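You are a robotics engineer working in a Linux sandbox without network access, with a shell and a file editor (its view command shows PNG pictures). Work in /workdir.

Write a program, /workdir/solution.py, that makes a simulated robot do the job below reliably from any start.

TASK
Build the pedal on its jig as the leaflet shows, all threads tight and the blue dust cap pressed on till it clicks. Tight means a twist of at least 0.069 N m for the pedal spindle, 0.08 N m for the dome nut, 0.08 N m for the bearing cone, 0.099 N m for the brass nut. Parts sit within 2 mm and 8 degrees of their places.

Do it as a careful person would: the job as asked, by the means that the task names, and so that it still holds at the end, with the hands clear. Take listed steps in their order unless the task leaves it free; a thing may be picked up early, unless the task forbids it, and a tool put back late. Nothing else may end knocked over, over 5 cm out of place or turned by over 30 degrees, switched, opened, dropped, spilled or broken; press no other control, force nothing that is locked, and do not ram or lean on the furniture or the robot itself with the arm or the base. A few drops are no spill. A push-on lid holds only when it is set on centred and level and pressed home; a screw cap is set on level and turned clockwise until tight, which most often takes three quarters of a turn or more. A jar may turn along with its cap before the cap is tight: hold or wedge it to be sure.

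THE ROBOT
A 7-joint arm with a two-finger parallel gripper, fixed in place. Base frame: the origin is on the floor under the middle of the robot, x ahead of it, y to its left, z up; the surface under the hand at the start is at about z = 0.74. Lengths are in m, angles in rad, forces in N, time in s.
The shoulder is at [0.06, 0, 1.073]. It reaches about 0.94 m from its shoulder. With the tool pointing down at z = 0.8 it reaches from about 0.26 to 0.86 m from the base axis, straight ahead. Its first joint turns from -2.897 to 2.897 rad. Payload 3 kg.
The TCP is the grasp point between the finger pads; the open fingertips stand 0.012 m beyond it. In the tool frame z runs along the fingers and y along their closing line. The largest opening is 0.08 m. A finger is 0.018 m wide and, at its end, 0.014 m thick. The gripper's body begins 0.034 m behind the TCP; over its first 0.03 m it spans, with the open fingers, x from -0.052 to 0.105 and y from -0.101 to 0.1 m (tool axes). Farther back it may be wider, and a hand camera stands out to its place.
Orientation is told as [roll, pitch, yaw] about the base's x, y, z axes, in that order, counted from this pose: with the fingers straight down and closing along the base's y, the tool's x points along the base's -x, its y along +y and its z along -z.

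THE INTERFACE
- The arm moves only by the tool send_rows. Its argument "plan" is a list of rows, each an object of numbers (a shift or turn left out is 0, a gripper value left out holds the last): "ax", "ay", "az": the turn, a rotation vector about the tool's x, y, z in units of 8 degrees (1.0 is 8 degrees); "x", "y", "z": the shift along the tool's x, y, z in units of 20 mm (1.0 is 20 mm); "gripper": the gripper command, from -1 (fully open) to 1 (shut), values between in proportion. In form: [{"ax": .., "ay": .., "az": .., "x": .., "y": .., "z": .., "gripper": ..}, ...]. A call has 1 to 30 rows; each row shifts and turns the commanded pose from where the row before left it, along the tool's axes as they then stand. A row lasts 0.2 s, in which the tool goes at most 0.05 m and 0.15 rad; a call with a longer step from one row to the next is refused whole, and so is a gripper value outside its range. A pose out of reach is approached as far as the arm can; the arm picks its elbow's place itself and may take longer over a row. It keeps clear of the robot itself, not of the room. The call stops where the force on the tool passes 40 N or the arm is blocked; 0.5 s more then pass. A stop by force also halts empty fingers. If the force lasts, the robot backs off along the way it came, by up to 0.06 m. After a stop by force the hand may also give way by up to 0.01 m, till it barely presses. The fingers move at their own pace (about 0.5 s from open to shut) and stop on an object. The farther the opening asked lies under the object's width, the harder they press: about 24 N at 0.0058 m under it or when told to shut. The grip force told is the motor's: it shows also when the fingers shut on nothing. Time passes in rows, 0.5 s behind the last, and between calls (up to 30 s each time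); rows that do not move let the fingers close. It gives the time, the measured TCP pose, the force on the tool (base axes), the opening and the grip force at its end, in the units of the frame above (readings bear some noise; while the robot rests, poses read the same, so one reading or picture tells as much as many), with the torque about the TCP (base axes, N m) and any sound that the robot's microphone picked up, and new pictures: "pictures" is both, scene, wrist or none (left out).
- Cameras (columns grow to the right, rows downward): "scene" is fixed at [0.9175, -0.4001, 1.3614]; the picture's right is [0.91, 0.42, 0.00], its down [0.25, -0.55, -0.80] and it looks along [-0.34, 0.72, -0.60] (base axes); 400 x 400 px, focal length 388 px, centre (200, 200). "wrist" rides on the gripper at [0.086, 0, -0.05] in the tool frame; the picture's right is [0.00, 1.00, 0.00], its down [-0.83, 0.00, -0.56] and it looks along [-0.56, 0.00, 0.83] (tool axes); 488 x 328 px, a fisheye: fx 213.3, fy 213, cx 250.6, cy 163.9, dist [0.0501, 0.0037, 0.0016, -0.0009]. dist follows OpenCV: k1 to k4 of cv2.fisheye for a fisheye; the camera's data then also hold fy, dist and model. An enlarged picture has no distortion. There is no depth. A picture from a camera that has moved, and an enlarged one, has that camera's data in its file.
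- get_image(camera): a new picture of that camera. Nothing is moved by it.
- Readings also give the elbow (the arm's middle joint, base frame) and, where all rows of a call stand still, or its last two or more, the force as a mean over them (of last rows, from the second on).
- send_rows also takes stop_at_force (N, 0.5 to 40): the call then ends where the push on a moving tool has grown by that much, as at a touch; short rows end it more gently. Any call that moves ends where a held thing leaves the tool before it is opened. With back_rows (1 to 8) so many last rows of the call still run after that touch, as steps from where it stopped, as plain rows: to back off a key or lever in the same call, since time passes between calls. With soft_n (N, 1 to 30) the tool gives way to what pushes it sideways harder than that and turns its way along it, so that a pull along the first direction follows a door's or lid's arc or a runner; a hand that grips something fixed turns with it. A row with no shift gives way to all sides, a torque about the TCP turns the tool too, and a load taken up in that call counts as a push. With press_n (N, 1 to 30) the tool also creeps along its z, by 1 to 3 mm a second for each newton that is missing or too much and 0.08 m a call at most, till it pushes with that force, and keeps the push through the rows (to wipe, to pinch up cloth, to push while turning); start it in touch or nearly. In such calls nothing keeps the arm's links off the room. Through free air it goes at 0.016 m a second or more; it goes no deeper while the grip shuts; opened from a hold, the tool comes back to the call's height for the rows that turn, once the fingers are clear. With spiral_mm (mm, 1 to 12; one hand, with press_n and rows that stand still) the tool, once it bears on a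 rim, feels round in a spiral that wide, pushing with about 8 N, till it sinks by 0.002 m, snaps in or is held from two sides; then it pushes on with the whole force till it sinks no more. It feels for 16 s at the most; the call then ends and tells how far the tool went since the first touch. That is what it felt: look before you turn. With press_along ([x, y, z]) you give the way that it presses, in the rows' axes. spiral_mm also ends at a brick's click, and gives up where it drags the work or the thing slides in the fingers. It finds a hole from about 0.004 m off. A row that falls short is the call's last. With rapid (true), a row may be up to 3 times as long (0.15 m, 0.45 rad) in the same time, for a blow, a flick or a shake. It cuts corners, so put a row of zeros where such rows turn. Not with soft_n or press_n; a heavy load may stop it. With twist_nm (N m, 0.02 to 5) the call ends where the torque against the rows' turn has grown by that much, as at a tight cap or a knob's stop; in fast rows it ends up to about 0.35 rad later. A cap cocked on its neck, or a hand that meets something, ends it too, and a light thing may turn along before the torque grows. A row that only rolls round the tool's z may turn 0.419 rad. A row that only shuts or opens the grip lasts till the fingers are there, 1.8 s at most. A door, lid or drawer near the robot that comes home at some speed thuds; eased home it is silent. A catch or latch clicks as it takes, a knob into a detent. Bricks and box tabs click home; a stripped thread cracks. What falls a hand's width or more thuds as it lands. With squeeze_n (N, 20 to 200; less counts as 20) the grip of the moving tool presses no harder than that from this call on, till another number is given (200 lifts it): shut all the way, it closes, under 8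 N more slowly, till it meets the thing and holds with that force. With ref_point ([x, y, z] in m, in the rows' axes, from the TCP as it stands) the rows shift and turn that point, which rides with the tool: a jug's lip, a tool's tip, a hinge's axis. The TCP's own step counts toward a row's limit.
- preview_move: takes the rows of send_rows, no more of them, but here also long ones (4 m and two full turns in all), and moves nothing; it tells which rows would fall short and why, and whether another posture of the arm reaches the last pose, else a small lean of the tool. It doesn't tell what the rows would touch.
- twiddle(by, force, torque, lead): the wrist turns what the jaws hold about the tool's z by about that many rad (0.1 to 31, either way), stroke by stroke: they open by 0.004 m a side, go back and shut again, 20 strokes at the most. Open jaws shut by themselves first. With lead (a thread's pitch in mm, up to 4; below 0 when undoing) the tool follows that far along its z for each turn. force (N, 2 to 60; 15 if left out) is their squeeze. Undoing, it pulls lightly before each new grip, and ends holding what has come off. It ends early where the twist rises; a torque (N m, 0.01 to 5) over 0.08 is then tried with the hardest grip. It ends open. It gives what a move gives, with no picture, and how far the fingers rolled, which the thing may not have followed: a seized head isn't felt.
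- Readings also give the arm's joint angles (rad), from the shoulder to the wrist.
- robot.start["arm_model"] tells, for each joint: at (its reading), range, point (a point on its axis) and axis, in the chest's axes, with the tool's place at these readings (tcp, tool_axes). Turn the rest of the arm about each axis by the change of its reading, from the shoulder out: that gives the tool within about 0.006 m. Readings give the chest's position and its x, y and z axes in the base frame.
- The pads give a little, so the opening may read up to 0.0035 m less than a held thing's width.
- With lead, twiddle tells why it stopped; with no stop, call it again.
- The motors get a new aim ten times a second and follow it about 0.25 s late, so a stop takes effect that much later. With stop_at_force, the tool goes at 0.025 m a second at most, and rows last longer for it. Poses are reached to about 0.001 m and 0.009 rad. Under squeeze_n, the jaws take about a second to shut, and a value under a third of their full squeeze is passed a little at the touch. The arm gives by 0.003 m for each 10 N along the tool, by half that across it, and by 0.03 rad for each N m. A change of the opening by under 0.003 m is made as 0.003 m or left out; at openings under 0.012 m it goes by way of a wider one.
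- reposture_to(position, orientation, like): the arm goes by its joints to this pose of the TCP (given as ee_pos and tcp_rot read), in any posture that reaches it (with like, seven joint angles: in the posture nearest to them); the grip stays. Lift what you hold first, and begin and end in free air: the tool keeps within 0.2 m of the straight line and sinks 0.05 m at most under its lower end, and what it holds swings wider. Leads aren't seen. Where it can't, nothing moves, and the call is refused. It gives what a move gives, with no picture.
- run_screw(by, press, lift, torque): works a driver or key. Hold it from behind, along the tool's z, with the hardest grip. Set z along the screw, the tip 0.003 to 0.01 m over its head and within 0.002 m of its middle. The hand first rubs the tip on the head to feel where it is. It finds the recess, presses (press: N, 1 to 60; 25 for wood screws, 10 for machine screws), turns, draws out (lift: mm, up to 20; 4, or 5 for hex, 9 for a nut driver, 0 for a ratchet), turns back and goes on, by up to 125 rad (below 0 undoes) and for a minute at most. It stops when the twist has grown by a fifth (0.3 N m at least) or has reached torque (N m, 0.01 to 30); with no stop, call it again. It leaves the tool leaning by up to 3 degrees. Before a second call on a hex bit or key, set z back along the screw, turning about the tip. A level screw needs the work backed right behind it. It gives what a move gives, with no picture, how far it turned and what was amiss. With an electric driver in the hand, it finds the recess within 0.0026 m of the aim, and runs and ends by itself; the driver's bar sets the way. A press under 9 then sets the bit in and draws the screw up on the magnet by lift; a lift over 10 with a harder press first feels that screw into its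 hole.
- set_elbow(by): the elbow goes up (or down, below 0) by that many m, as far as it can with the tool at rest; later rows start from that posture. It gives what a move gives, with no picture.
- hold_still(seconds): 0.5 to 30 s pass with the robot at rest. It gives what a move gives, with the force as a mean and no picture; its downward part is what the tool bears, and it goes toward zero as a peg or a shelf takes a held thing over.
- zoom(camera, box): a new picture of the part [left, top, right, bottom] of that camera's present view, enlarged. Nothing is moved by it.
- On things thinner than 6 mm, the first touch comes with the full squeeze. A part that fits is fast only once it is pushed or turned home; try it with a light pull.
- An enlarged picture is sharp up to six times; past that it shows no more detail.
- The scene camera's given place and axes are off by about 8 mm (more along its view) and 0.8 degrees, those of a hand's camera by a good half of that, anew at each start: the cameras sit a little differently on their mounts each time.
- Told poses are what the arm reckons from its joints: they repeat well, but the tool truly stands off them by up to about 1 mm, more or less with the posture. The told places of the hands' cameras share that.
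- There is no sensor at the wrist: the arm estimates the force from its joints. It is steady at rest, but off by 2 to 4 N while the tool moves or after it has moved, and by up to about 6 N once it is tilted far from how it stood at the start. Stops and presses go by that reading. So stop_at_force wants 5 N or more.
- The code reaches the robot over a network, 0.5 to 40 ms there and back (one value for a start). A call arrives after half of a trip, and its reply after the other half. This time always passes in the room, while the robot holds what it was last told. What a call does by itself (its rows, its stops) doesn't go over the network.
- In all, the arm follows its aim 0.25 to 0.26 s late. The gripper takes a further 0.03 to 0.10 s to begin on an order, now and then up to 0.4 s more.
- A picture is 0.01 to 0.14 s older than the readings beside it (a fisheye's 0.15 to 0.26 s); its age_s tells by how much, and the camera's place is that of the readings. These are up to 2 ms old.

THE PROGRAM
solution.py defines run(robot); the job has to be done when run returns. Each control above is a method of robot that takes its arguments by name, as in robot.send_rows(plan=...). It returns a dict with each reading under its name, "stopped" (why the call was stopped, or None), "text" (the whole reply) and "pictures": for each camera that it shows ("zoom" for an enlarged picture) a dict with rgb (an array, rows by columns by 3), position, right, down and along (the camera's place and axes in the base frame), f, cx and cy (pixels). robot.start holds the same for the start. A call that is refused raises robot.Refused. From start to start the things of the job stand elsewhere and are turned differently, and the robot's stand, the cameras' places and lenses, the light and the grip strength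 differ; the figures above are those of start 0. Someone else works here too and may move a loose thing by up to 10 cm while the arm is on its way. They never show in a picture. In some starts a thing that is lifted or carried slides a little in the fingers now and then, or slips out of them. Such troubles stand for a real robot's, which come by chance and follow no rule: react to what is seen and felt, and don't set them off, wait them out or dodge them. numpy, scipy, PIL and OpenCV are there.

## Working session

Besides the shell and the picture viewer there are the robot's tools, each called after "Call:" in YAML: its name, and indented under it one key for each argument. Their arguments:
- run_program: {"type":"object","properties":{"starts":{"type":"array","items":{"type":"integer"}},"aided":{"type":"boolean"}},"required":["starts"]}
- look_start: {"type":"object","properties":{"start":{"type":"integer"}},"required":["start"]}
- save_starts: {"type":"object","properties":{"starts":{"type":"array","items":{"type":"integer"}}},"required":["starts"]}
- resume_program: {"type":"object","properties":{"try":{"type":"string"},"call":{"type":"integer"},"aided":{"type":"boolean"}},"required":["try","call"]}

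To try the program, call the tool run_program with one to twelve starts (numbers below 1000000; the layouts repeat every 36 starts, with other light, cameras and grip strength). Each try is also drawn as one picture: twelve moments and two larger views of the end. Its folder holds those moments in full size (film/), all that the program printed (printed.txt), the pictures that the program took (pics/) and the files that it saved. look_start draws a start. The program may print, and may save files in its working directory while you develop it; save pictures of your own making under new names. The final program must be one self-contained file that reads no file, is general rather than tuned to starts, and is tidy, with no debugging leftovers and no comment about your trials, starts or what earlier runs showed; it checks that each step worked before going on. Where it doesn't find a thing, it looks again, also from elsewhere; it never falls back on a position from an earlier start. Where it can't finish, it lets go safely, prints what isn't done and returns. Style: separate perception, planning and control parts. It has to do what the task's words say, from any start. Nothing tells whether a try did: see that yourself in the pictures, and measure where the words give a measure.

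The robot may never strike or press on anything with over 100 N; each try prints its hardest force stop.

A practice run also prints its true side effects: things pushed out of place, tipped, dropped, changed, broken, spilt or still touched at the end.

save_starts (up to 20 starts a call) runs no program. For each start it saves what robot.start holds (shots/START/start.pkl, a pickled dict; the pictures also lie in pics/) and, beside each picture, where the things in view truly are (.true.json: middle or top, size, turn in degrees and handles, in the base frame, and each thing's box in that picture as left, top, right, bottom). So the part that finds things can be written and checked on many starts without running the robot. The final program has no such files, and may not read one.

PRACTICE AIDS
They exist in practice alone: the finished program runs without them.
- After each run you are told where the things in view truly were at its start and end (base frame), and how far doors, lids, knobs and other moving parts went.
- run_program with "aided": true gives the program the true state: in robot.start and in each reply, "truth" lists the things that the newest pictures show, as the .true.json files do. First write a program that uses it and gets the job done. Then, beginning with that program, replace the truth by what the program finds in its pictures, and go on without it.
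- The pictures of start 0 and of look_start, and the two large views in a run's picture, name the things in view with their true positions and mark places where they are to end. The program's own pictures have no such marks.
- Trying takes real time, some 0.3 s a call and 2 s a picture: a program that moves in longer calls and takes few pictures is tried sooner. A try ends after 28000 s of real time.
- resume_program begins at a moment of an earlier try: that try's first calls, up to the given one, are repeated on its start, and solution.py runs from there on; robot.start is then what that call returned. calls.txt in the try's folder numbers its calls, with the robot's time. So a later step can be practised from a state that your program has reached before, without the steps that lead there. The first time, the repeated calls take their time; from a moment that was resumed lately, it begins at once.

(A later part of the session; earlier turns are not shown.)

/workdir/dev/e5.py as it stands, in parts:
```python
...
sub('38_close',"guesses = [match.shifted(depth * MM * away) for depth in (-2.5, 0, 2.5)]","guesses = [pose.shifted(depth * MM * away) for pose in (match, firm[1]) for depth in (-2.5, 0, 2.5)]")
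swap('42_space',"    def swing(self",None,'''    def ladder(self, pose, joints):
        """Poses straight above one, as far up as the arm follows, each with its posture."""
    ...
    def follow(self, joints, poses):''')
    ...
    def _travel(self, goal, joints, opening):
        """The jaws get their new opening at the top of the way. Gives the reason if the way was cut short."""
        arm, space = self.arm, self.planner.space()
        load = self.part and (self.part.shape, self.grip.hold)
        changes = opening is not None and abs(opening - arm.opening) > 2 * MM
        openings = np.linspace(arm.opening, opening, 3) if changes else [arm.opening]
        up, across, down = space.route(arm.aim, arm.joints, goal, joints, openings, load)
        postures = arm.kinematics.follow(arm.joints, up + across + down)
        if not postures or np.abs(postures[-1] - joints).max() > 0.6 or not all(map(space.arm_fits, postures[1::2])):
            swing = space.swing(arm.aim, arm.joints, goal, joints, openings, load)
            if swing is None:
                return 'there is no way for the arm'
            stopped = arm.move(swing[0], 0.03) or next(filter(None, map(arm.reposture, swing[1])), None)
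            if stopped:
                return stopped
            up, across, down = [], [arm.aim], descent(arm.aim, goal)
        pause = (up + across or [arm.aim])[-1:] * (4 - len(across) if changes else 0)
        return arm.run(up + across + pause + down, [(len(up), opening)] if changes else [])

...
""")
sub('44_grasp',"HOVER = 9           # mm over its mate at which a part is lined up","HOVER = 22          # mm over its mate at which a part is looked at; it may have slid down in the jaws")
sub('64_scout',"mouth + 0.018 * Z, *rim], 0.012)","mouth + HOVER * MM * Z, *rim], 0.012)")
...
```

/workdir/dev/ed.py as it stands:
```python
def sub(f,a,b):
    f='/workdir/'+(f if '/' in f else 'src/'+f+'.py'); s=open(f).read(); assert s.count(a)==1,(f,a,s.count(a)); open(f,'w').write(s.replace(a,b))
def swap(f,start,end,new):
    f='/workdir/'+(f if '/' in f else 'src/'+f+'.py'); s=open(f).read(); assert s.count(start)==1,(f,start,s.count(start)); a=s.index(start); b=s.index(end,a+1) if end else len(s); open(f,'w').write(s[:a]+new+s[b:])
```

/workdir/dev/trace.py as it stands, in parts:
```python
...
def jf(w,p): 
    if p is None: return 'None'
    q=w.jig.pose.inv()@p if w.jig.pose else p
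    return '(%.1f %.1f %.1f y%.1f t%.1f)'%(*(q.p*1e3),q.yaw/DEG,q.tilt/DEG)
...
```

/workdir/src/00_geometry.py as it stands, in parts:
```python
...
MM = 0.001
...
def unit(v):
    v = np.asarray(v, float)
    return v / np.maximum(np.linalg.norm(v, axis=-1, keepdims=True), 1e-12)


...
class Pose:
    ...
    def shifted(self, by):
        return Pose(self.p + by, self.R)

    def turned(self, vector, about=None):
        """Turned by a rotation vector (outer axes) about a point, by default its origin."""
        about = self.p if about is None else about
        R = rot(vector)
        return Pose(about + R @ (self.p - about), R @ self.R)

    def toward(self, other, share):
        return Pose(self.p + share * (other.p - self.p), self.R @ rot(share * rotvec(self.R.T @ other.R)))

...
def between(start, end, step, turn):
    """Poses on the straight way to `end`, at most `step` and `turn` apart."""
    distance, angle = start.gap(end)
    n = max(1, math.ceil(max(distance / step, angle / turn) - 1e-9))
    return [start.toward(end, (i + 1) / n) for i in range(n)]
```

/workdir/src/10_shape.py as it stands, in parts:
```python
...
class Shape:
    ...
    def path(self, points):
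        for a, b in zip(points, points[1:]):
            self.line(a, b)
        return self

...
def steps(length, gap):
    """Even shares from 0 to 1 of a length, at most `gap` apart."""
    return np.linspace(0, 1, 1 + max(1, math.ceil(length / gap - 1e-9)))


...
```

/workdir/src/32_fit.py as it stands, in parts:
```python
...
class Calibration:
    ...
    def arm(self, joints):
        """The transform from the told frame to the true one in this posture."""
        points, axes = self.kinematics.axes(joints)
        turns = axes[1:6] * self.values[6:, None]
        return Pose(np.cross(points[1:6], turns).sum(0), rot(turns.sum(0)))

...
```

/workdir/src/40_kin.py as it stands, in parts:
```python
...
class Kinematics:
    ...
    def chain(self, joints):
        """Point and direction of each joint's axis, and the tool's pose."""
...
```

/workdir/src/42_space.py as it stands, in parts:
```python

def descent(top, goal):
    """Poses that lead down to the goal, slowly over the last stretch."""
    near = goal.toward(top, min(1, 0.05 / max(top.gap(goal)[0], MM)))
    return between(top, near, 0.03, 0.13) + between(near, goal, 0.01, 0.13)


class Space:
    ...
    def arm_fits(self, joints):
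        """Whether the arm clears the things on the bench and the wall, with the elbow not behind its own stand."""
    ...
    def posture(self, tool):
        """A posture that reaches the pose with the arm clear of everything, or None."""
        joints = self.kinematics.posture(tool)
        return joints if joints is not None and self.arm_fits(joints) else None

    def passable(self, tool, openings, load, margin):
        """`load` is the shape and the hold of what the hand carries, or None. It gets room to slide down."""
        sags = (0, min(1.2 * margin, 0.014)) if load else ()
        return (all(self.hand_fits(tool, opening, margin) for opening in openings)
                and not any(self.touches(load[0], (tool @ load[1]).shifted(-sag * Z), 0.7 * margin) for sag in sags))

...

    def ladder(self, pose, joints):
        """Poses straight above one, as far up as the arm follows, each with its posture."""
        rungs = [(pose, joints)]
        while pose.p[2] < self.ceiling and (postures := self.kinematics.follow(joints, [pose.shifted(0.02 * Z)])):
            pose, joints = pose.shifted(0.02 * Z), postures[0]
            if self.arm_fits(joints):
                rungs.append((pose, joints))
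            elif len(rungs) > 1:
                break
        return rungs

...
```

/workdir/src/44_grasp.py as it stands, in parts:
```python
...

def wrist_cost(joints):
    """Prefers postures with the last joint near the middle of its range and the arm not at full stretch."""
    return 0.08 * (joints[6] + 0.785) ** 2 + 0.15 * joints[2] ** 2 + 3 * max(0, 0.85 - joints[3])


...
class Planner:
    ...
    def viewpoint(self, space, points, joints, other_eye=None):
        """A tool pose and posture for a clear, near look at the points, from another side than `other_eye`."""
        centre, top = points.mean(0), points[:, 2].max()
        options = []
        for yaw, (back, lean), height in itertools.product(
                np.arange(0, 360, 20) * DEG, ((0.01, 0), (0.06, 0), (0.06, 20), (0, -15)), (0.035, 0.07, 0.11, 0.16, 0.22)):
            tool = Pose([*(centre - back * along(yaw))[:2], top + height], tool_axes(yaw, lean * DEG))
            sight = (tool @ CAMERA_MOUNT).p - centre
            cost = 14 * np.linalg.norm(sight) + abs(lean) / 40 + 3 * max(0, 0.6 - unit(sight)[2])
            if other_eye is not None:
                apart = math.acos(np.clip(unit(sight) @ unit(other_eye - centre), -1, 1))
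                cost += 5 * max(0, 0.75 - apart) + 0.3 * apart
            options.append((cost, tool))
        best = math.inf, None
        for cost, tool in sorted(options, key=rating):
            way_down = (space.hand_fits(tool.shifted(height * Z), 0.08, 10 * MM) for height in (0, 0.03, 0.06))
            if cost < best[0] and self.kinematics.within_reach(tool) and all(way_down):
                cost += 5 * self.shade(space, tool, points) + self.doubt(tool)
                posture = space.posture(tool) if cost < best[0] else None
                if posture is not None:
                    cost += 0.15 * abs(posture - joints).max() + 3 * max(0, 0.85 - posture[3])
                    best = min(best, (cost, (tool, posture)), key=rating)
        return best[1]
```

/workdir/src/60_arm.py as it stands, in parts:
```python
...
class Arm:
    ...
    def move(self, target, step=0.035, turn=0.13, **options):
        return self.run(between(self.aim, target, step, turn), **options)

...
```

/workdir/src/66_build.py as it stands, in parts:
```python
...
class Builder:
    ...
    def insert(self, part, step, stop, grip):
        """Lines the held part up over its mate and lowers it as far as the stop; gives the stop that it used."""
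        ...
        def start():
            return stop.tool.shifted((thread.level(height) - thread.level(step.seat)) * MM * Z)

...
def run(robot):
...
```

```bash
cd /workdir; cat src/66_build.py src/16_steps.py; cat dev/v1.py
```

```text
# Shifts (mm, ahead of the camera and to its left) with which a part is tried on its mate.
TRIES = ((0, 0), (0, 0), (1, 0), (-1, 0), (0, 1), (0, -1), (2, 0), (-2, 0))
SEATED = 1.5    # mm above its seat up to which a part counts as home
PROBE = 3.5     # mm by which a part that could tip the pedal is put in before another look


class Builder:
    """Works through the steps of the leaflet."""

    def __init__(self, robot):
        self.refused = robot.Refused
        self.world, self.arm = World(), Arm(robot)
        self.planner = Planner(self.world, self.arm.kinematics)
        self.hand = Hand(self.arm, self.planner)
        self.scout = Scout(robot, self.hand)

    def build(self):
        self.persist(self.scout.first_survey, 2)
        with contextlib.suppress(Trouble, self.refused):
            self.persist(self.prepare, 8)
        for step in STEPS:
            self.persist(functools.partial(self.perform, step), 8)

    def persist(self, task, attempts):
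        """Tries a task until it goes through, freeing the hand after each failure."""
        for attempt in range(attempts):
            try:
                if attempt or self.hand.part:
                    self.free_hand()
                return task()
            except (Trouble, self.refused):
                if attempt == attempts - 1:
                    raise

    def free_hand(self):
        """Puts down what the hand carries, or lets go of what it was turning."""
        if self.hand.part:
            self.set_down()
        else:
            self.arm.grip(min(self.arm.opening + 4 * MM, 0.08))

    def prepare(self):
        """Moves the parts that would be hard to take, or in the way, once the pedal grows."""
        self.scout.account()
        for _ in range(3):
            if not [part for part in self.planner.awkward() if self.clear_away(part)]:
                return

    def find(self, part):
        """Near views of a part, after a new survey if its place is unknown."""
        if part.pose is None:
            self.scout.survey()
        if part.pose is None:
            raise Trouble(f'the {part.name} was not found')
        return self.scout.look_at(part)

    def clear_away(self, part):
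        """Brings a part to a roomy spot and turns it as upright as can be; gives whether it could be moved."""
        moves = 0
        for _ in range(6):
            views = self.find(part)
            if moves and part.uprightness(part.pose) > 0.9:
                break
            plan = self.planner.transfer(part)
            if plan is None:
                other = self.planner.obstacle(part)
                if not (self.clear_away(other) if other else self.sweep(part)):
                    break
            elif moves and part.uprightness(plan.place.tool @ plan.grip.hold) < part.uprightness(part.pose) + 0.3:
                break
            else:
                self.take(part, plan, views)
                self.set_down(plan.place)
                moves += 1
        return moves > 0

    def take(self, part, plan, views):
        stop, part.pose = plan.pick, plan.pose
        eye = (stop.tool.shifted(stop.rise * Z) @ CAMERA_MOUNT).p
        if all(unit(eye - part.centre) @ unit(view.pose.p - part.centre) > 0.9 for view in views):
            views = views + [self.scout.visit(part.pose(part.shape.core[:20]), eye)]
        self.hand.hover(stop, stop.opening)
        self.scout.confirm(part, views)
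        self.hand.take(part, plan.grip, stop.tool.p[2] + stop.rise)

    def set_down(self, stop=None):
        """Leaves the held part at the stop; failing that, on its peg or on a bare spot."""
        hand, part = self.hand, self.hand.part
        for attempt in range(6):
            stop = stop or self.planner.refuge(part, hand.grip, hand.peg if attempt < 4 else None)
            if stop is None:
                break
            goal, top = stop.tool @ hand.grip.hold, stop.tool.p[2] + stop.rise
            hand.hover(stop)
            leeway = max(2.5 * MM, 0.15 * (part.shape.high - part.shape.low)[2])
            if not self.scout.review_hold() and (hand.bring(goal, stop.rise, 8, leeway) or attempt == 5):
                hand.release(stop.opening)
                part.pose = self.world.settled(part, part.pose) or part.pose
                return hand.rise(max(top, part.pose(part.shape.hull)[:, 2].max() + 0.022))
            hand.rise(top)
            stop = None
        raise Trouble(f'there is no place to put the {part.name} down')

    def sweep(self, part):
        """Pushes a small part out of a corner with a reflector, and puts that back; gives whether there was a way."""
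        arm, hand = self.arm, self.hand
        paddle = next((p for p in self.world.loose() if p.name == 'reflector' and self.world.on_peg(p)), None)
        if paddle is None or part.shape.radius > 0.016 or self.planner.transfer(part, self.world.loose()):
            return False
        views = self.find(paddle)
        plan = self.planner.sweep(part, paddle)
        if plan is None:
            return False
        self.take(paddle, plan, views)
        stop = plan.place
        hand.hover(stop)
        self.planner.failures.append(stop.tool)
        if not self.scout.review_hold() and hand.bring(stop.tool @ plan.grip.hold, stop.rise, 7):
            push, start = stop.onward[-1].p - stop.tool.p, arm.pose.p
            hand.check(arm.shift(push, 4 * MM, stop_at_force=7), may_touch=True)
            part.pose = part.pose.shifted(arm.pose.p - start - BLADE_GAP * unit(push))
            part.pose = self.world.settled(part, part.pose) or part.pose
            hand.check(arm.shift(-BLADE_GAP * unit(push)))
        hand.rise(stop.tool.p[2] + stop.rise)
        self.set_down()
        return True

    def perform(self, step):
        world, part = self.world, self.world.part_for(step)
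        if part.pose is None:
            self.scout.inspect(part, step, step.seat)
        self.scout.account()
        if not world.in_line(part, step, step.release + 1 if step.thread or step.snaps else step.seat + SEATED):
            self.place(part, *self.fetch(part, step))
        if step.thread:
            self.screw(part, step)
        if step.snaps:
            self.press(part, step)
        if not world.in_line(part, step, step.seat + SEATED):
            raise Trouble(f'the {part.name} is not in its seat')
        world.built.append(part)

    def fetch(self, part, step):
        """Takes a part in a grip that suits its step. Gives the way of doing the step and the plan for it."""
        planner = self.planner
        for limit in (EASY, EASY, HARD):
            views = self.find(part)
            plan = step.better and planner.fitting(part, step.better)
            way, plan = (step.better, plan) if plan else (step, planner.fitting(part, step, limit))
            other = None if plan else planner.obstacle(part, step)
            if plan is None and other is None and self.world.on_peg(part):
                plan = planner.fitting(part, step)
            if plan is None and not self.clear_away(other or part):
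                plan = planner.fitting(part, step)
            if plan:
                self.take(part, plan, views)
                return way, plan
        raise Trouble(f'there is no way to take the {part.name}')

    def place(self, part, step, plan):
        """Puts the held part onto its mate, gives it the first turn if it has a thread, and lets go."""
        arm, hand, world, thread = self.arm, self.hand, self.world, step.thread
        stop = self.insert(part, step, plan.place, plan.grip)
        stopped = None
        if thread:
            axis, start, sinking = (arm.aim @ hand.grip.hold).p, arm.aim, -thread.pitch / 3 * MM * Z
            turns = [start.turned(-s * SWEEP * Z, axis).shifted(s * sinking) for s in steps(SWEEP, 0.13)]
            stopped = arm.run(turns[1:], squeeze_n=20)
        hand.release(stop.opening)
        expected = thread.bites - thread.pitch / 3 if thread else world.height(part.pose) if step.snaps else step.seat
        part.pose = world.seat(step, expected)
        hand.rise(stop.tool.p[2] + min(stop.rise, 0.04))
        self.scout.inspect(part, step, expected)
        if stopped or not world.in_line(part, step, step.release + 1):
            raise Trouble(f'the {part.name} did not go on')

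    def insert(self, part, step, stop, grip):
        """Lines the held part up over its mate and lowers it as far as the stop; gives the stop that it used."""
        hand, world = self.hand, self.world
        depth, tries = world.seat(step, step.entry).inv() @ stop.tool @ grip.hold, list(TRIES)
        for _ in range(len(TRIES) + 4):
            hand.hover(stop)
            slid, shown, entry = self.scout.review_entry(step)
            world.move_mate(step, entry)
            if slid:
                stop = self.planner.install(self.planner.space(), part, hand.grip, step)
                if stop is None:
                    break
                depth = world.seat(step, step.entry).inv() @ stop.tool @ hand.grip.hold
                continue
            yaw, (ahead, left) = facing(self.arm.pose), tries.pop(0)
            shift = (ahead * along(yaw) + left * along(yaw + math.pi / 2)) * (0.6 if step.deepest else 1) * MM
            if self.slide_on(step, (entry @ depth).shifted(shift), shown):
                return stop
            hand.rise(stop.tool.p[2] + stop.rise)
            if not tries:
                break
        raise Trouble(f'the {part.name} does not go onto its place')

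    def slide_on(self, step, target, shown):
        """Takes the held part from just over its mate straight down to the target; gives whether it went on."""
        arm, hand, world, hold = self.arm, self.hand, self.world, self.hand.grip.hold
        tool, sunk = target @ hold.inv(), (step.entry - world.height(target)) * MM
        hand.check(arm.align(tool.shifted((sunk + 3 * MM) * Z), hold.p, fine=bool(step.deepest)))
        if step.lean and hand.lower(tool.p[2] + 8 * MM, 13) < 2 * MM:
            foot = world.jig.pose.p - target.p
            hand.check(arm.align(tool.shifted([*foot[:2], 8 * MM]), hold.p))
        if step.deepest and (hand.lower(tool.p[2] + sunk - PROBE * MM, 8) > 1.2 * MM or self.tipped(step, shown)):
            return False
        if step.thread:
            hand.lower(tool.p[2] - 2.5 * MM, 7, 2 * MM)
        else:
            hand.lower(tool.p[2] + (0 if step.lean else 0.5) * MM, 13, 2.5 * MM)
        return world.height(arm.pose @ hold) < step.release + 1

    def tipped(self, step, shown):
        """Whether the held part has pushed its mate over instead of going in."""
        _, still_shown, entry = self.scout.review_entry(step, entered=True)
        return still_shown < 0.7 * shown or entry.gap(self.world.seat(step, step.entry))[0] > 2.5 * MM

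    def screw(self, part, step):
        """Runs a part down its thread in quick strokes, and tightens it with strokes that feel the twist."""
        arm, hand, world, thread = self.arm, self.hand, self.world, step.thread
        stop = self.planner.screwing(self.planner.space([part]), step)
        if stop is None:
            raise Trouble(f'there is no room to turn the {part.name}')
        height, advance = world.height(part.pose), thread.pitch / 3

        def start():
            return stop.tool.shifted((thread.level(height) - thread.level(step.seat)) * MM * Z)

        above = Pose(part.pose(part.shape.high[2] * Z) + (TIPS + 6 * MM) * Z, stop.tool.R)
        hand.travel(above, stop.joints, stop.opening)
        hand.check(arm.align(above, TIPS * Z))
        stop.tool = Pose([*arm.aim.p[:2], stop.tool.p[2]], stop.tool.R)
        if hand.lower(start().p[2], 10) > 2.5 * MM:
            raise Trouble(f'the fingers do not pass the {part.name}')
        while (strokes := min(9, int((height - step.seat - 0.9) / advance))) > 0:
            before = height
            for _ in range(strokes):
                hand.stroke((thread.level(height) - thread.level(height - advance)) * MM, stop.opening)
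                height -= advance
            view = self.scout.picture(part.pose(part.shape.hull), 0.012)
            score, part.pose = self.scout.locate(part, step, [view], height)
            if score < LIKELY or strokes > 3 and world.height(part.pose) > (before + height) / 2 + 0.3:
                hand.rise(above.p[2])
                self.scout.inspect(part, step, height)
                if part.pose and world.height(part.pose) > thread.bites:
                    self.place(part, *self.fetch(part, step))
                raise Trouble(f'the {part.name} does not run down its thread')
            height = min(world.height(part.pose), before - advance)
            hand.check(arm.move(start()))
        for _ in range(14):
            if arm.twiddle(by=SWEEP, lead=thread.pitch, torque=thread.torque, force=15):
                hand.rise(above.p[2])
                return self.scout.inspect(part, step, step.seat)
            height = max(height - advance, step.seat)
            hand.check(arm.move(start(), turn=0.14, openings=[(0, stop.opening)]))
        hand.rise(above.p[2])
        raise Trouble(f'the {part.name} does not get tight')

    def press(self, part, step):
        """Presses a part home with the shut fingertips."""
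        arm, hand = self.arm, self.hand
        stop = self.planner.pressing(self.planner.space([part]), step)
        if stop is None:
            raise Trouble(f'there is no room to press the {part.name}')
        hand.hover(stop, 0)
        hand.check(arm.align(stop.tool.shifted(stop.rise * Z), TIPS * Z))
        for force in (28, 36):
            if not self.snapped():
                hand.lower(stop.tool.p[2] - 0.014, force, 1.5 * MM)
                hand.rise(stop.tool.p[2] + stop.rise)
        self.scout.inspect(part, step, step.seat)
        if not self.snapped():
            raise Trouble(f'the {part.name} did not click')

    def snapped(self):
        return any('snap' in sound or 'click' in sound for sound in self.arm.sounds)

    def withdraw(self):
        """Ends with the hand empty, open and well above the bench."""
        try:
            self.free_hand()
        finally:
            self.hand.rise(max(self.arm.pose.p[2], self.world.level + 0.26))


def run(robot):
    builder = Builder(robot)
    for task in (builder.build, builder.withdraw):
        try:
            task()
        except (Trouble, robot.Refused) as trouble:
            print(f'Stopped: {trouble}.')
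    left = [step.part for step in STEPS[len(builder.world.built):]]
    print(f'Not done: {", ".join(left)}.' if left else 'The pedal is built.')


@dataclass(frozen=True)
class Thread:
    """How a part is screwed on. Heights are in mm."""

    pitch: float
    torque: float       # well above the least that counts as tight (N m)
    bites: float        # height of its foot above the bench where the thread begins to hold it up
    grip: float         # height of the TCP above its foot while it is turned
    lowest: float = 0   # height above the bench under which the turning fingers would meet other parts

    def level(self, foot):
        """The TCP's height for turning the part with its foot at that height."""
        return max(foot + self.grip, self.lowest)


@dataclass(frozen=True)
class Step:
    """A step of the leaflet. Heights are those of the part's foot above the bench, in mm."""

    part: str
    mate: int           # the step whose part it goes onto; None for the jig
    x: float            # its place along the mate's x axis
    turn: float         # degrees between its x axis and the mate's
    entry: float        # where it meets the mate
    release: float      # from where down it may be let go
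    seat: float
    thread: Thread = None
    snaps: bool = False
    deepest: float = None   # for a part that would tip the pedal if it were pushed in farther
    swivel: float = 0       # degrees by which its mate can turn on its own seat
    sway: float = 1         # how far the mate's mouth is apt to lie off its place along the mate's x axis
    lean: float = 0         # of the hand, in degrees, so that it passes the spindle
    better: 'Step' = None   # another way to do the step, taken where there is room for it

    @property
    def rocks(self):
        """Whether the mate belongs to the pedal's body, which has play on the spindle."""
        return self.mate not in (None, 0)


DOME_THREAD = Thread(1.0, 0.13, 145.5, 13.5, 156.5)
STEPS = (
    Step('spindle', None, 0, 0, 46.3, 43, 34.4, Thread(1.2, 0.12, 41.2, 100)),
    Step('seal', 0, 0, 0, 163.3, 135, 55.7, better=Step('seal', 0, 0, 0, 163.3, 58, 55.7, lean=60)),
    Step('cage', 0, 0, 0, 163.3, 135, 61.1),
    Step('rod plate', 0, 0, 0, 159, 64, 60.3),
    Step('barrel', 0, 0, 0, 163.3, 110, 67.4),
    Step('block', 3, 30, 0, 146.1, 108, 67.2, sway=0.15),
    Step('block', 3, -30, 180, 146.1, 108, 67.2, sway=0.15),
    Step('reflector', 5, 13.35, 0, 137, 130, 77, deepest=128, swivel=8),
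    Step('reflector', 6, 13.35, 0, 137, 130, 77, deepest=128, swivel=8),
    Step('cup plate', 0, 0, 0, 163.3, 139.5, 137),
    Step('dome nut', 9, 30, 0, 146.1, 147.2, 139.3, DOME_THREAD),
    Step('dome nut', 9, -30, 0, 146.1, 147.2, 139.3, DOME_THREAD),
    Step('cage', 0, 0, 0, 163.3, 153, 140),
    Step('cone', 0, 0, 0, 163.3, 157, 142.6, Thread(1.0, 0.13, 149.5, 18.5)),
    Step('washer', 0, 0, 0, 163.3, 160, 154.5),
    Step('brass nut', 0, 0, 0, 163.3, 163.8, 156.4, Thread(1.0, 0.16, 162.4, 14.5)),
    Step('cap', 0, 0, 0, 163.3, 147, 139.5, snaps=True),
)
SWEEP = 110 * DEG   # of one stroke on a thread, centred where the jaws close across the pedal
# travel planner test: random pairs of stops
from r1 import *
np.set_printoptions(precision=2,suppress=True,linewidth=200)
rng=np.random.default_rng(0)
for run in sys.argv[1:]:
    w,pl=getplanner(run,0); K=pl.kinematics; goals=[]
    for c in cases(run):
        for v in c['views']:
            if c['kind']!='survey' and rng.random()<.25: goals.append((v.tool,K.posture(v.tool)))
    sp=pl.space(); part=w.part_for(STEPS[5])
    for s in pl.spots(part,sp)[:3]:
        for yaw in range(0,360,60):
            for lean in (-55,45):
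                t=Pose(s+0.09*Z,tool_axes(yaw*DEG,lean*DEG)); goals.append((t,K.posture(t)))
    for sts in OVERVIEWS:
        for place,_,_ in sts:
            s=pl.station(sp,w.jig.pose([*place,.39]),w.jig.pose.yaw+math.pi/2)
            if s: goals.append(s)
            else: print('no station',place)
    goals=[(t,q) for t,q in goals if q is not None and sp.arm_fits(q) and sp.hand_fits(t,.04)]
    n=[0]*4; t0=time.time()
    for _ in range(70):
        (a,qa),(b,qb)=(goals[i] for i in rng.choice(len(goals),2,replace=False))
        up,ac,dn=sp.route(a,qa,b,qb,[.04],None); ps=K.follow(qa,up+ac+dn)
        if ps and np.abs(ps[-1]-qb).max()<=.6 and all(map(sp.arm_fits,ps[1::2])): n[0]+=1; continue
        s=sp.swing(a,qa,b,qb,[.04],None); n[3 if s is None else 1 if len(s[1])==1 else 2]+=1
        if s is None: print('  none',jf(w,a),qa,len(sp.ladder(a,qa)),jf(w,b),qb,len(sp.ladder(b,qb)))
    print(run,len(goals),'rows/direct/via/none',n,'%.0fs'%(time.time()-t0))
```

```bash
cd /workdir/dev; cat ed.py; cat trace.py; cat r1.py; cat ../src/00_geometry.py | sed -n 1,111p
```

```text
def sub(f,a,b):
    f='/workdir/'+(f if '/' in f else 'src/'+f+'.py'); s=open(f).read(); assert s.count(a)==1,(f,a,s.count(a)); open(f,'w').write(s.replace(a,b))
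def swap(f,start,end,new):
    f='/workdir/'+(f if '/' in f else 'src/'+f+'.py'); s=open(f).read(); assert s.count(start)==1,(f,start,s.count(start)); a=s.index(start); b=s.index(end,a+1) if end else len(s); open(f,'w').write(s[:a]+new+s[b:])
# dev tracing by monkeypatch: log.txt, overlays o*.jpg, cases.pkl, state snapshots
def jf(w,p): 
    if p is None: return 'None'
    q=w.jig.pose.inv()@p if w.jig.pose else p
    return '(%.1f %.1f %.1f y%.1f t%.1f)'%(*(q.p*1e3),q.yaw/DEG,q.tilt/DEG)
ST={'calls':0,'t':0,'b':None}
def tlog(*a): log('%4d %3d'%(ST['t'],ST['calls']),*a)
def jpg(ims,tag):
    N[0]+=1; ims=[cv2.resize(i,(int(400*i.shape[1]/i.shape[0]),400),interpolation=cv2.INTER_AREA) for i in ims]
    cv2.imwrite('o%03d_%s.jpg'%(N[0],tag.replace(' ','_')),np.hstack(ims)[...,::-1],[1,85]); return N[0]
def ov(view,shape,pose,others=()):
    im=view.rgb.copy(); P,_=visible_contour(view,shape,pose,others)
    for u,v in view.project(pose(P)): cv2.circle(im,(int(round((u-.5)*16)),int(round((v-.5)*16))),10,(0,255,0),-1,cv2.LINE_AA,4)
    return im
def pk(x):
    if isinstance(x,Pose): return ('P',x.p,x.R)
    if isinstance(x,View): return ('V',{k:pk(v) for k,v in x.__dict__.items() if k not in('tone','colours','busy','hand','rgb')},cv2.imencode('.jpg',x.rgb,[1,97])[1])
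    if isinstance(x,list): return [pk(v) for v in x]
    return x
def wstate(w): return dict(level=w.level,table=w.table,poses=[pk(t.pose) for t in [w.jig,w.leaflet]+w.boards+w.parts],built=[w.parts.index(p) for p in w.built],cal=ST['b'].arm.calibration.values)
def case(kind,n,**kw):
    with open('cases.pkl','ab') as f: pickle.dump(dict(kind=kind,n=n,world=wstate(ST['b'].world),**{k:pk(v) for k,v in kw.items()}),f)
def wrapf(owner,name):
    def deco(f):
        old=owner[name] if isinstance(owner,dict) else getattr(owner,name)
        new=lambda *a,**k:f(old,*a,**k)
        if isinstance(owner,dict): owner[name]=new
        else: setattr(owner,name,new)
    return deco
G=globals()
STD=('time','ee_pos','tcp_rot','contact_force','ft_torque','opening','gripper_force','joint angles','elbow','chest position','chest axes',"joints allow a turn about the tool's z of",'stops so far','mean force')
class Spy:
    def __init__(s,r): s.r=r; s.start=r.start; s.Refused=r.Refused
    def __getattr__(s,n):
        def f(**k):
            ST['calls']+=1
            try: r=getattr(s.r,n)(**k)
            except s.Refused as e: tlog('REFUSED',n,e); raise
            ST['t']=r.get('time',ST['t'])
            if n in('send_rows','twiddle','reposture_to'):
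                x=[l[:110] for l in r['text'].split('\n') if l.split(':')[0] not in STD and l and not l.startswith('mean force') and (not l.startswith('rows') or 'short' in l)]; ST['F']=r['contact_force']
                if r['stopped'] or n=='twiddle' or any('heard' in l or 'short' in l for l in x): tlog('  *',n,'z%.1f'%((r['ee_pos'][2]-0.74)*1e3),'F',r['contact_force'],'o%.1f'%(r['opening']*1e3),' | '.join(x).replace('the force on the tool changed by as much as was asked; the commanded pose now lies on the ro','TOUCH')[:200])
            return r
        return f
@wrapf(Trouble,'__init__')
def _(old,s,*a): old(s,*a); tlog('TROUBLE',*a,'o%.1f F%.1f'%(ST['b'].arm.opening*1e3,ST['b'].arm.squeeze))
@wrapf(G,'examine')
def _(old,w,part,views,hints=()):
    p0=part.pose; t=time.process_time(); r=old(w,part,views,hints); n=jpg([ov(v,part.shape,r[1],w.bodies([part])) for v in views],'look_'+part.name)
    case('examine',n,part=w.parts.index(part),views=views,out=r[1])
    tlog(' look #%d'%n,part.name,'s%.2f'%r[0],'flat' if r[2] else 'FREE',jf(w,r[1]),'moved %.1f'%(np.linalg.norm(r[1](part.shape.centre)-part.centre)*1e3),'%.1fs'%(time.process_time()-t)); return r
@wrapf(Scout,'confirm')
def _(old,s,part,views):
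    p0=part.pose; oldp=G['polish']; got=[]
    G['polish']=lambda w,part,pose,views:got.append((views,oldp(w,part,pose,views))) or got[-1][1]
    try: return old(s,part,views)
    finally:
        G['polish']=oldp; w=s.world
        if got:
            vs,r=max(got,key=lambda g:g[1][0]); n=jpg([ov(vs[-1],part.shape,r[1],w.bodies([part]))],'conf_'+part.name); case('confirm',n,part=w.parts.index(part),views=vs,before=p0,out=r[1])
            tlog(' conf #%d'%n,'s%.2f'%r[0],'alone %.2f/%d'%likeness(part.kind,r[1],vs[-1:],w.bodies([part])),'flat' if r[2] else 'FREE',jf(w,r[1]),'d',np.round((r[1](part.shape.centre)-p0(part.shape.centre))*1e3,1))
@wrapf(G,'measure_hold')
def _(old,kind,grip,views,others):
    hold,contact=grip.hold,grip.contact; h=old(kind,grip,views,others); T=views[0].tool; w=ST['b'].world; n=jpg([ov(v,kind.shape,T@h,others) for v in views],'hold_'+ST['b'].hand.part.name)
    case('hold',n,part=w.parts.index(ST['b'].hand.part),step=len(w.built),views=views,hold=hold,contact=contact,width=grip.width,out=h)
    tlog(' hold #%d'%n,'s%.2f'%edge_support(kind.shape,T@h,views,others)[0],'d',np.round((h(contact)-hold(contact))*1e3,2),np.round(rotvec(h.R@hold.R.T)/DEG,1),'o%.1f'%(views[0].opening*1e3)); return h
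@wrapf(G,'measure_seat')
def _(old,w,step,views,others):
    R_=old(w,step,views,others); r=R_[1]; s=w.seat(step,step.entry); m=w.mate(step); p=r@s.inv()@m.pose
    n=jpg([ov(v,m.shape,p,others) for v in views],'seat_'+step.part) if ST['b'].hand.part else 0
    tlog(' seat #%d'%n,'s%.2f'%R_[0],jf(w,r),'was',jf(w,s)); return R_
@wrapf(G,'find_in_line')
def _(old,w,part,step,views,expected):
    t=time.process_time(); r=old(w,part,step,views,expected); n=jpg([ov(v,part.shape,r[1],w.bodies([part])) for v in views],'line_'+part.name)
    case('line',n,part=w.parts.index(part),step=len(w.built),views=views,expected=expected,out=r[1])
    tlog(' line #%d'%n,part.name,'s%.2f'%r[0],jf(w,r[1]),'exp %.1f'%expected,'%.1fs'%(time.process_time()-t)); return r
def pdesc(w,p):
    if p is None: return 'NONE'
    g=p.grip; f=lambda t:'f%d l%d'%(wrap(facing(t)-w.jig.pose.yaw)/DEG,np.sign(-t.R[2,0])*round(lean_of(t)/DEG))
    return 'c%.1f w%.0f pad%s pick %s o%.0f > %s z%.0f o%.0f'%(p.cost,g.width*1e3,np.round(g.hold(g.contact)[::2]*1e3).astype(int),f(p.pick.tool),p.pick.opening*1e3,f(p.place.tool),w.height(p.place.tool@g.hold),p.place.opening*1e3)
for _n in('fitting','transfer','sweep'):
    @wrapf(Planner,_n)
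    def _(old,s,part,*a,_n=_n,**k):
        t=time.process_time(); r=old(s,part,*a,**k)
        if s is ST['b'].planner: tlog(' plan',_n,part.name,pdesc(s.world,r),'%.1fs'%(time.process_time()-t))
        return r
@wrapf(Planner,'awkward')
def _(old,s): r=old(s); tlog('awkward',[p.name for p in r]); return r
@wrapf(Arm,'align')
def _(old,s,T,pt,*a,**k):
    c=ST['calls']; r=old(s,T,pt,*a,**k); tlog(' align',ST['calls']-c,np.round((s.pose(pt)-T(pt))*1e3,1),'%.1fdeg'%(s.pose.gap(T)[1]/DEG)); return r
@wrapf(Hand,'take')
def _(old,s,part,grip,top):
    old(s,part,grip,top); tlog(' took o%.1f/%.1f F%.0f'%(s.arm.opening*1e3,grip.width*1e3,s.arm.squeeze),'off',np.round((s.grip.hold(grip.contact)-grip.hold(grip.contact))*1e3,1))
@wrapf(Hand,'lower')
def _(old,s,z,*a):
    r=old(s,z,*a)
    if r>1.2*MM: tlog(' lower short %.1f'%(r*1e3),ST['F'],np.round(s.arm.joints,2))
    return r
@wrapf(Hand,'release')
def _(old,s,o): tlog(' release',jf(s.world,s.arm.pose@s.grip.hold)); old(s,o)
@wrapf(G,'find_parts')
def _(old,w,views,parts,*a):
    t=time.process_time(); parts=list(parts); old(w,views,parts,*a)
    ims=[]
    for v in views:
        im=v.rgb
        for th in w.known(): 
            v2=copy.copy(v); v2.rgb=im; im=ov(v2,th.shape,th.pose)
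        ims.append(im)
    N[0]+=1; cv2.imwrite('o%03d_survey.jpg'%N[0],np.hstack([cv2.resize(i,(i.shape[1]*800//i.shape[0],800),interpolation=cv2.INTER_AREA) for i in ims])[...,::-1]); case('survey',N[0],views=views)
    tlog('survey #%d'%N[0],'%.1fs'%(time.process_time()-t),'; '.join('%s %s'%(p.name,jf(w,p.pose)) for p in parts if not w.on_peg(p)))
@wrapf(Calibration,'solve')
def _(old,s,jig,a,b): r=old(s,jig,a,b); tlog('cal',len(a),'s%.2f'%edge_support(JIG.shape,r,a)[0],fmt(r),np.round(s.values*1e3,1)); return r
@wrapf(Builder,'perform')
def _(old,s,step):
    k=STEPS.index(step)
    if k>=LAST: raise SystemExit
    if not os.path.exists('s%d.pkl'%k): pickle.dump(dict(calls=ST['calls'],world=wstate(s.world),start={k:v for k,v in ST['start'].items() if k in('arm_model','pictures')}),open('s%d.pkl'%k,'wb'))
    tlog('== STEP',k,step.part,'real %d cpu %d'%(time.time()-T0,time.process_time())); return old(s,step)
@wrapf(Builder,'__init__')
def _(old,s,r): ST['b']=s; old(s,r)
def unpk(x):
    if isinstance(x,tuple) and len(x)==3 and isinstance(x[0],str) and x[0]=='P': return Pose(x[1],x[2])
    if isinstance(x,tuple) and len(x)==3 and isinstance(x[0],str) and x[0]=='V':
        v=View.__new__(View); v.__dict__.update({k:unpk(y) for k,y in x[1].items()}); v.rgb=cv2.imdecode(x[2],1)
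        back=v.pose.inv()@v.tool; v.hand=[(PALM,back)]+[(FINGERS[s],back@Pose(s*v.opening/2*Y)) for s in FINGERS]; return v
    if isinstance(x,list): return [unpk(y) for y in x]
    return x
def restore(w,d):
    w.level,w.table=d['level'],d['table']
    for t,p in zip([w.jig,w.leaflet]+w.boards+w.parts,d['poses']): t.pose=unpk(p)
    w.built=[w.parts[i] for i in d['built']]; return w
LAST=99; RESUME=None
@wrapf(G,'run')
def _(old,robot):
    if RESUME:
        d=pickle.load(open(RESUME,'rb')); ST['calls']=d['calls']
        for k,v in d['start'].items(): robot.start[k]=v
        def build(s):
            restore(s.world,d['world']); s.arm.calibration.values=d['world']['cal']; s.arm._read(robot.start)
            for step in STEPS[len(s.world.built):]: s.persist(functools.partial(s.perform,step),8)
        Builder.build=build
    ST['start']=robot.start
    try: old(Spy(robot))
    except SystemExit: pass
    except Exception:
        import traceback; log(traceback.format_exc()); print('CRASH')
    import resource; tlog('END real %d cpu %d rss %d'%(time.time()-T0,time.process_time(),resource.getrusage(0).ru_maxrss/1000))
from c import *
import sys,os
def getplanner(run,k):
    d=pickle.load(open(f'/workdir/runs/{run}/s{k}.pkl','rb')); w=restore(World(),d['world'])
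    st=pickle.load(open('/workdir/shots/0/start.pkl','rb')); st=dict(st); st['arm_model']=d['start']['arm_model']
    return w,Planner(w,Kinematics(st))
def desc(w,p):
    if p is None: return 'NONE'
    g=p.grip; f=lambda t:'f%d l%d'%(wrap(facing(t)-w.jig.pose.yaw)/DEG,np.sign(-t.R[2,0])*round(lean_of(t)/DEG))
    return 'c%.1f (g%.1f p%.1f s%.1f) w%.0f pad%s pick %s o%.0f > %s z%.1f t%.0f o%.0f'%(p.cost,g.cost,p.pick.cost,p.place.cost,g.width*1e3,np.round(g.hold(g.contact)[::2]*1e3,1),f(p.pick.tool),p.pick.opening*1e3,f(p.place.tool),w.height(p.place.tool@g.hold),(p.place.tool@g.hold).tilt/DEG,p.place.opening*1e3)
if __name__=='__main__':
  for run,k in (('033_start88',0),('033_start88',11),('033_start112',11),('033_start115',11),('033_start112',10),('033_start115',10)):
    if not os.path.exists(f'/workdir/runs/{run}/s{k}.pkl'): continue
    w,pl=getplanner(run,k)
    for p in w.loose():
        if p.name=='dome nut' and p.pose is not None and p.pose.tilt>1:
            t=time.time(); print(run,k,jf(w,p.pose),desc(w,pl.transfer(p)),'%.1fs'%(time.time()-t))
"""Builds the block pedal on its jig.

The file has four parts: models (shapes of the parts, the fixtures and the hand), perception
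(model-based vision with the wrist camera), planning (kinematics, clearance, grasps) and
control (motions and the steps of the leaflet).
"""
import contextlib
import copy
import functools
import itertools
import math
import operator
from dataclasses import dataclass

import cv2
import numpy as np
from scipy.spatial import ConvexHull, cKDTree
from scipy.spatial.transform import Rotation

MM = 0.001
DEG = math.pi / 180
X, Y, Z = np.eye(3)
rating = operator.itemgetter(0)     # sorts tuples that begin with a score or a cost


def unit(v):
    v = np.asarray(v, float)
    return v / np.maximum(np.linalg.norm(v, axis=-1, keepdims=True), 1e-12)


def wrap(angle, period=2 * math.pi):
    return (angle + period / 2) % period - period / 2


def rot(vector):
    """Rotation matrix of a rotation vector."""
    return cv2.Rodrigues(np.asarray(vector, float))[0]


def rotvec(matrix):
    return Rotation.from_matrix(matrix).as_rotvec()


def turn_onto(a, b):
    """The shortest rotation that takes direction a to direction b."""
    a, b = unit(a), unit(b)
    axis = np.cross(a, b)
    if np.linalg.norm(axis) < 1e-9:
        axis = np.cross(a, X if abs(a[0]) < 0.9 else Y)
    return rot(unit(axis) * math.atan2(np.linalg.norm(np.cross(a, b)), a @ b))


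def heading(v):
    return math.atan2(v[1], v[0])


def along(angle):
    return np.array([math.cos(angle), math.sin(angle), 0.0])


class Pose:
    """A rigid transform; `a @ b` chains two and `a(points)` maps points."""

    def __init__(self, p=(0, 0, 0), R=None):
        self.p = np.array(p, float)
        self.R = np.eye(3) if R is None else np.array(R, float)

    def __matmul__(self, other):
        return Pose(self.R @ other.p + self.p, self.R @ other.R)

    def __call__(self, points):
        return np.asarray(points) @ self.R.T + self.p

    def inv(self):
        return Pose(-self.R.T @ self.p, self.R.T)

    def shifted(self, by):
        return Pose(self.p + by, self.R)

    def turned(self, vector, about=None):
        """Turned by a rotation vector (outer axes) about a point, by default its origin."""
        about = self.p if about is None else about
        R = rot(vector)
        return Pose(about + R @ (self.p - about), R @ self.R)

    def toward(self, other, share):
        return Pose(self.p + share * (other.p - self.p), self.R @ rot(share * rotvec(self.R.T @ other.R)))

    def gap(self, other):
        """Distance and angle to another pose."""
        return np.linalg.norm(self.p - other.p), np.linalg.norm(rotvec(self.R.T @ other.R))

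    @property
    def yaw(self):
        return heading(self.R[:, 0])

    @property
    def tilt(self):
        return math.acos(np.clip(self.R[2, 2], -1, 1))


def upright(p, yaw=0.0):
    return Pose(p, rot(yaw * Z))


def between(start, end, step, turn):
    """Poses on the straight way to `end`, at most `step` and `turn` apart."""
    distance, angle = start.gap(end)
    n = max(1, math.ceil(max(distance / step, angle / turn) - 1e-9))
    return [start.toward(end, (i + 1) / n) for i in range(n)]
```

```bash
cd /workdir/dev; cat > /tmp/e.py <<'EOF'
import sys; sys.path.insert(0,'/workdir/dev')
from ed import *
swap('42_space','    def ladder(',None,'''    def ladder(self, pose, joints, openings, load):
        """Poses that lead up from one, each with its posture. They go aside where the joints are at their limits."""
        rungs, outward = [(pose, joints)], 0.015 * unit((pose.p - self.kinematics.shoulder) * [1, 1, 0])
        while pose.p[2] < self.ceiling:
            above = pose.shifted(0.02 * Z)
            asides = above.shifted(outward), above.shifted(-outward), above.turned(0.1 * Z), above.turned(-0.1 * Z)
            roomy = (aside for aside in asides
                     if all(self.passable(pose.toward(aside, share), openings, load, 4 * MM) for share in (0.5, 1)))
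            for rung in itertools.chain([above], roomy):
                postures = self.kinematics.follow(joints, [rung])
                if postures and (self.arm_fits(postures[0]) or not self.arm_fits(joints)):
                    break
            else:
                break
            pose, joints = rung, postures[0]
            rungs.append((pose, joints))
        return rungs

    def swing(self, start, joints, goal, goal_joints, openings, load):
        """Poses that lead up, postures through which the joints then turn freely, and poses that lead down; or None."""
        def free(a, b):
            postures = (a + share * (b - a) for share in steps(np.abs(b - a).max(), 0.06))
            return all(self.passable(self.kinematics.chain(posture)[2].shifted(-0.02 * Z), openings, load, 0.025)
                       and self.arm_fits(posture) for posture in postures)

        def way(i, j, *postures):
            return [pose for pose, _ in up[:i + 1]], [*postures, down[j][1]], [pose for pose, _ in down[j::-1]]

        raised = self.kinematics.raised
        up, down = self.ladder(start, joints, openings, load), self.ladder(goal, goal_joints, openings, load)
        for height in np.arange(max(start.p[2], goal.p[2]), max(start.p[2], goal.p[2], self.ceiling) + 0.02, 0.02):
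            i, j = (np.argmin([abs(pose.p[2] - height) for pose, _ in rungs]) for rungs in (up, down))
            if free(up[i][1], down[j][1]):
                return way(i, j)
        i, j = (next((k for k, (_, q) in enumerate(rungs) if free(q, raised(q))), None) for rungs in (up, down))
        if None in (i, j) or not free(raised(up[i][1]), raised(down[j][1])):
            return None
        return way(i, j, raised(up[i][1]), raised(down[j][1]))
''')
swap('62_hand','            stopped = arm.move(swing[0]','        pause =','''            up, postures, down = swing
            stopped = arm.run(up[1:]) or next(filter(None, map(arm.reposture, postures)), None)
            if stopped:
                return stopped
            up, across, down = [], between(arm.aim, down[0], 0.03, 0.13), down[1:-2] + slowly(down[-3:])
''')
sub('42_space','''

def descent(top, goal):''','''def slowly(poses):
    """Poses a short step apart that lead from the first of the given ones through the others."""
    return [pose for a, b in zip(poses, poses[1:]) for pose in between(a, b, 0.01, 0.13)]


def descent(top, goal):''')
sub('42_space','between(near, goal, 0.01, 0.13)','slowly([near, goal])')
sub('44_grasp','''    """Prefers postures with the last joint near the middle of its range and the arm not at full stretch."""
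    return 0.08 * (joints[6] + 0.785) ** 2 + 0.15 * joints[2] ** 2 + 3 * max(0, 0.85 - joints[3])''','''    """Prefers postures with the last joint near the middle of its range and the arm at ease."""
    return 0.08 * (joints[6] + 0.785) ** 2 + 0.15 * joints[2] ** 2 + strain(joints)''')
sub('44_grasp','def wrist_cost(joints):','''def strain(joints):
    """The cost of a posture that is fully stretched, tightly folded or rolled as far as it goes."""
    return 3 * (max(0, abs(joints[3] - 1.8) - 0.95) + max(0, abs(joints[6] + 0.785) - 2.6))


def wrist_cost(joints):''')
sub('44_grasp','3 * max(0, 0.85 - posture[3])','strain(posture)')
sub('dev/v1.py',"len(sp.ladder(a,qa)),jf(w,b),qb,len(sp.ladder(b,qb))","len(sp.ladder(a,qa,[.04],None)),jf(w,b),qb,len(sp.ladder(b,qb,[.04],None))")
EOF
python /tmp/e.py; head -12 ../src/42_space.py; cat c.py | head -30; export OMP_NUM_THREADS=1; (python v1.py 038_start187 038_start189 &  python v1.py 028_start54 038_start186; wait) 2>&1 | tail -40
```

```text
def descent(top, goal):
    """Poses that lead down to the goal, slowly over the last stretch."""
    near = goal.toward(top, min(1, 0.05 / max(top.gap(goal)[0], MM)))
    return between(top, near, 0.03, 0.13) + between(near, goal, 0.01, 0.13)


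class Space:
    """The bench as an obstacle to the hand, the arm and what the hand holds."""

    def __init__(self, world, kinematics, bodies):
        self.world, self.kinematics = world, kinematics
import sys; sys.path.insert(0,'/workdir/dev')
from lib import *
_t=open('/workdir/dev/trace.py').read()
exec(_t[:_t.index('ST=')]); exec(_t[_t.index('def ov('):_t.index('def pk(')]); exec(_t[_t.index('def unpk'):_t.index('LAST=99')])
def cases(run,kind=None,ns=None):
    with open(f'/workdir/runs/{run}/cases.pkl','rb') as f:
        while True:
            try: c=pickle.load(f)
            except Exception: return
            if (kind is None or c['kind']==kind) and (ns is None or c['n'] in ns):
                w=restore(World(),c['world']); d={k:unpk(v) for k,v in c.items() if k!='world'}; d['w']=w
                if 'part' in d: d['part']=w.parts[d['part']]
                if 'step' in d: d['step']=STEPS[d['step']]
                yield d
def runs(pre): return sorted(x.split('/')[-1] for x in _g.glob(f'/workdir/runs/{pre}*'))
import glob as _g
Traceback (most recent call last):
  File "/workdir/dev/v1.py", line 27, in <module>
    if s is None: print('  none',jf(w,a),qa,len(sp.ladder(a,qa)),jf(w,b),qb,len(sp.ladder(b,qb)))
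                                                ~~~~~~~~~^^^^^^
TypeError: Space.ladder() missing 2 required positional arguments: 'openings' and 'load'
028_start54 61 rows/direct/via/none [54, 16, 0, 0] 10s
038_start186 75 rows/direct/via/none [66, 4, 0, 0] 5sTraceback (most recent call last):
  File "/tmp/e.py", line 48, in <module>
    sub('42_space','''
    ~~~^^^^^^^^^^^^^^^
    
    
    ...<4 lines>...
    
    
    def descent(top, goal):''')
    ^^^^^^^^^^^^^^^^^^^^^^^^^^^
  File "/workdir/dev/ed.py", line 2, in sub
    f='/workdir/'+(f if '/' in f else 'src/'+f+'.py'); s=open(f).read(); assert s.count(a)==1,(f,a,s.count(a)); open(f,'w').write(s.replace(a,b))
                                                                                ^^^^^^^^^^^^^
AssertionError: ('/workdir/src/42_space.py', '\n\ndef descent(top, goal):', 0)
```

```bash
cd /workdir/dev; cat > /tmp/e.py <<'EOF'
import sys; sys.path.insert(0,'/workdir/dev')
from ed import *
sub('42_space','''def descent(top, goal):''','''def slowly(poses):
    """Poses a short step apart that lead from the first of the given ones through the others."""
    return [pose for a, b in zip(poses, poses[1:]) for pose in between(a, b, 0.01, 0.13)]


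def descent(top, goal):''')
sub('42_space','between(near, goal, 0.01, 0.13)','slowly([near, goal])')
sub('44_grasp','''    """Prefers postures with the last joint near the middle of its range and the arm not at full stretch."""
    return 0.08 * (joints[6] + 0.785) ** 2 + 0.15 * joints[2] ** 2 + 3 * max(0, 0.85 - joints[3])''','''    """Prefers postures with the last joint near the middle of its range and the arm at ease."""
    return 0.08 * (joints[6] + 0.785) ** 2 + 0.15 * joints[2] ** 2 + strain(joints)''')
sub('44_grasp','def wrist_cost(joints):','''def strain(joints):
    """The cost of a posture that is fully stretched, tightly folded or rolled as far as it goes."""
    return 3 * (max(0, abs(joints[3] - 1.8) - 0.95) + max(0, abs(joints[6] + 0.785) - 2.6))


def wrist_cost(joints):''')
sub('44_grasp','3 * max(0, 0.85 - posture[3])','strain(posture)')
sub('dev/v1.py',"len(sp.ladder(a,qa)),jf(w,b),qb,len(sp.ladder(b,qb))","len(sp.ladder(a,qa,[.04],None)),jf(w,b),qb,len(sp.ladder(b,qb,[.04],None))")
EOF
python /tmp/e.py; export OMP_NUM_THREADS=1; (python v1.py 038_start187 038_start189 &  python v1.py 028_start54 038_start186 033_start115; wait) 2>&1 | tail -40; python -c "
import pickle; print(pickle.load(open('/workdir/shots/0/start.pkl','rb'))['arm_model']['range'])"
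```

```text
  none (158.6 261.4 91.5 y25.8 t165.1) [ 0.18  0.   -0.    2.89  1.54  0.07 -1.8 ] 2 (-2.1 -9.0 141.1 y-100.0 t179.8) [ 1.06  0.34 -0.57  2.23  0.3   0.65  2.02] 17
  none (180.0 -180.0 90.0 y60.0 t125.0) [ 0.99  0.88 -0.01  1.41 -0.05  1.81 -0.06] 20 (158.6 261.4 91.5 y25.8 t165.1) [ 0.18  0.   -0.    2.89  1.54  0.07 -1.8 ] 2
  none (158.6 261.4 91.5 y25.8 t165.1) [ 0.18  0.   -0.    2.89  1.54  0.07 -1.8 ] 2 (-329.9 72.1 112.5 y33.5 t165.2) [ 0.17  1.18  0.02  0.8   0.22  1.01 -0.53] 18
  none (186.5 -7.4 102.9 y-59.7 t179.7) [0.71 0.04 0.   2.77 0.   0.33 1.75] 19 (158.6 261.4 91.5 y25.8 t165.1) [ 0.18  0.   -0.    2.89  1.54  0.07 -1.8 ] 2
038_start187 71 rows/direct/via/none [56, 10, 0, 4] 5s
Traceback (most recent call last):
  File "/workdir/dev/v1.py", line 6, in <module>
    w,pl=getplanner(run,0); K=pl.kinematics; goals=[]
         ~~~~~~~~~~^^^^^^^
  File "/workdir/dev/r1.py", line 4, in getplanner
    d=pickle.load(open(f'/workdir/runs/{run}/s{k}.pkl','rb')); w=restore(World(),d['world'])
                  ~~~~^^^^^^^^^^^^^^^^^^^^^^^^^^^^^^^^^^^^^^
FileNotFoundError: [Errno 2] No such file or directory: '/workdir/runs/038_start189/s0.pkl'
028_start54 61 rows/direct/via/none [54, 16, 0, 0] 6s
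038_start186 75 rows/direct/via/none [66, 4, 0, 0] 3s
033_start115 74 rows/direct/via/none [52, 18, 0, 0] 5s
[[-2.86234, 2.86234], [-1.72788, 1.72788], [-2.86234, 2.86234], [0.10472, 3.03687], [-2.86234, 2.86234], [-0.57596, 3.12414], [-3.64774, 2.07694]]
```

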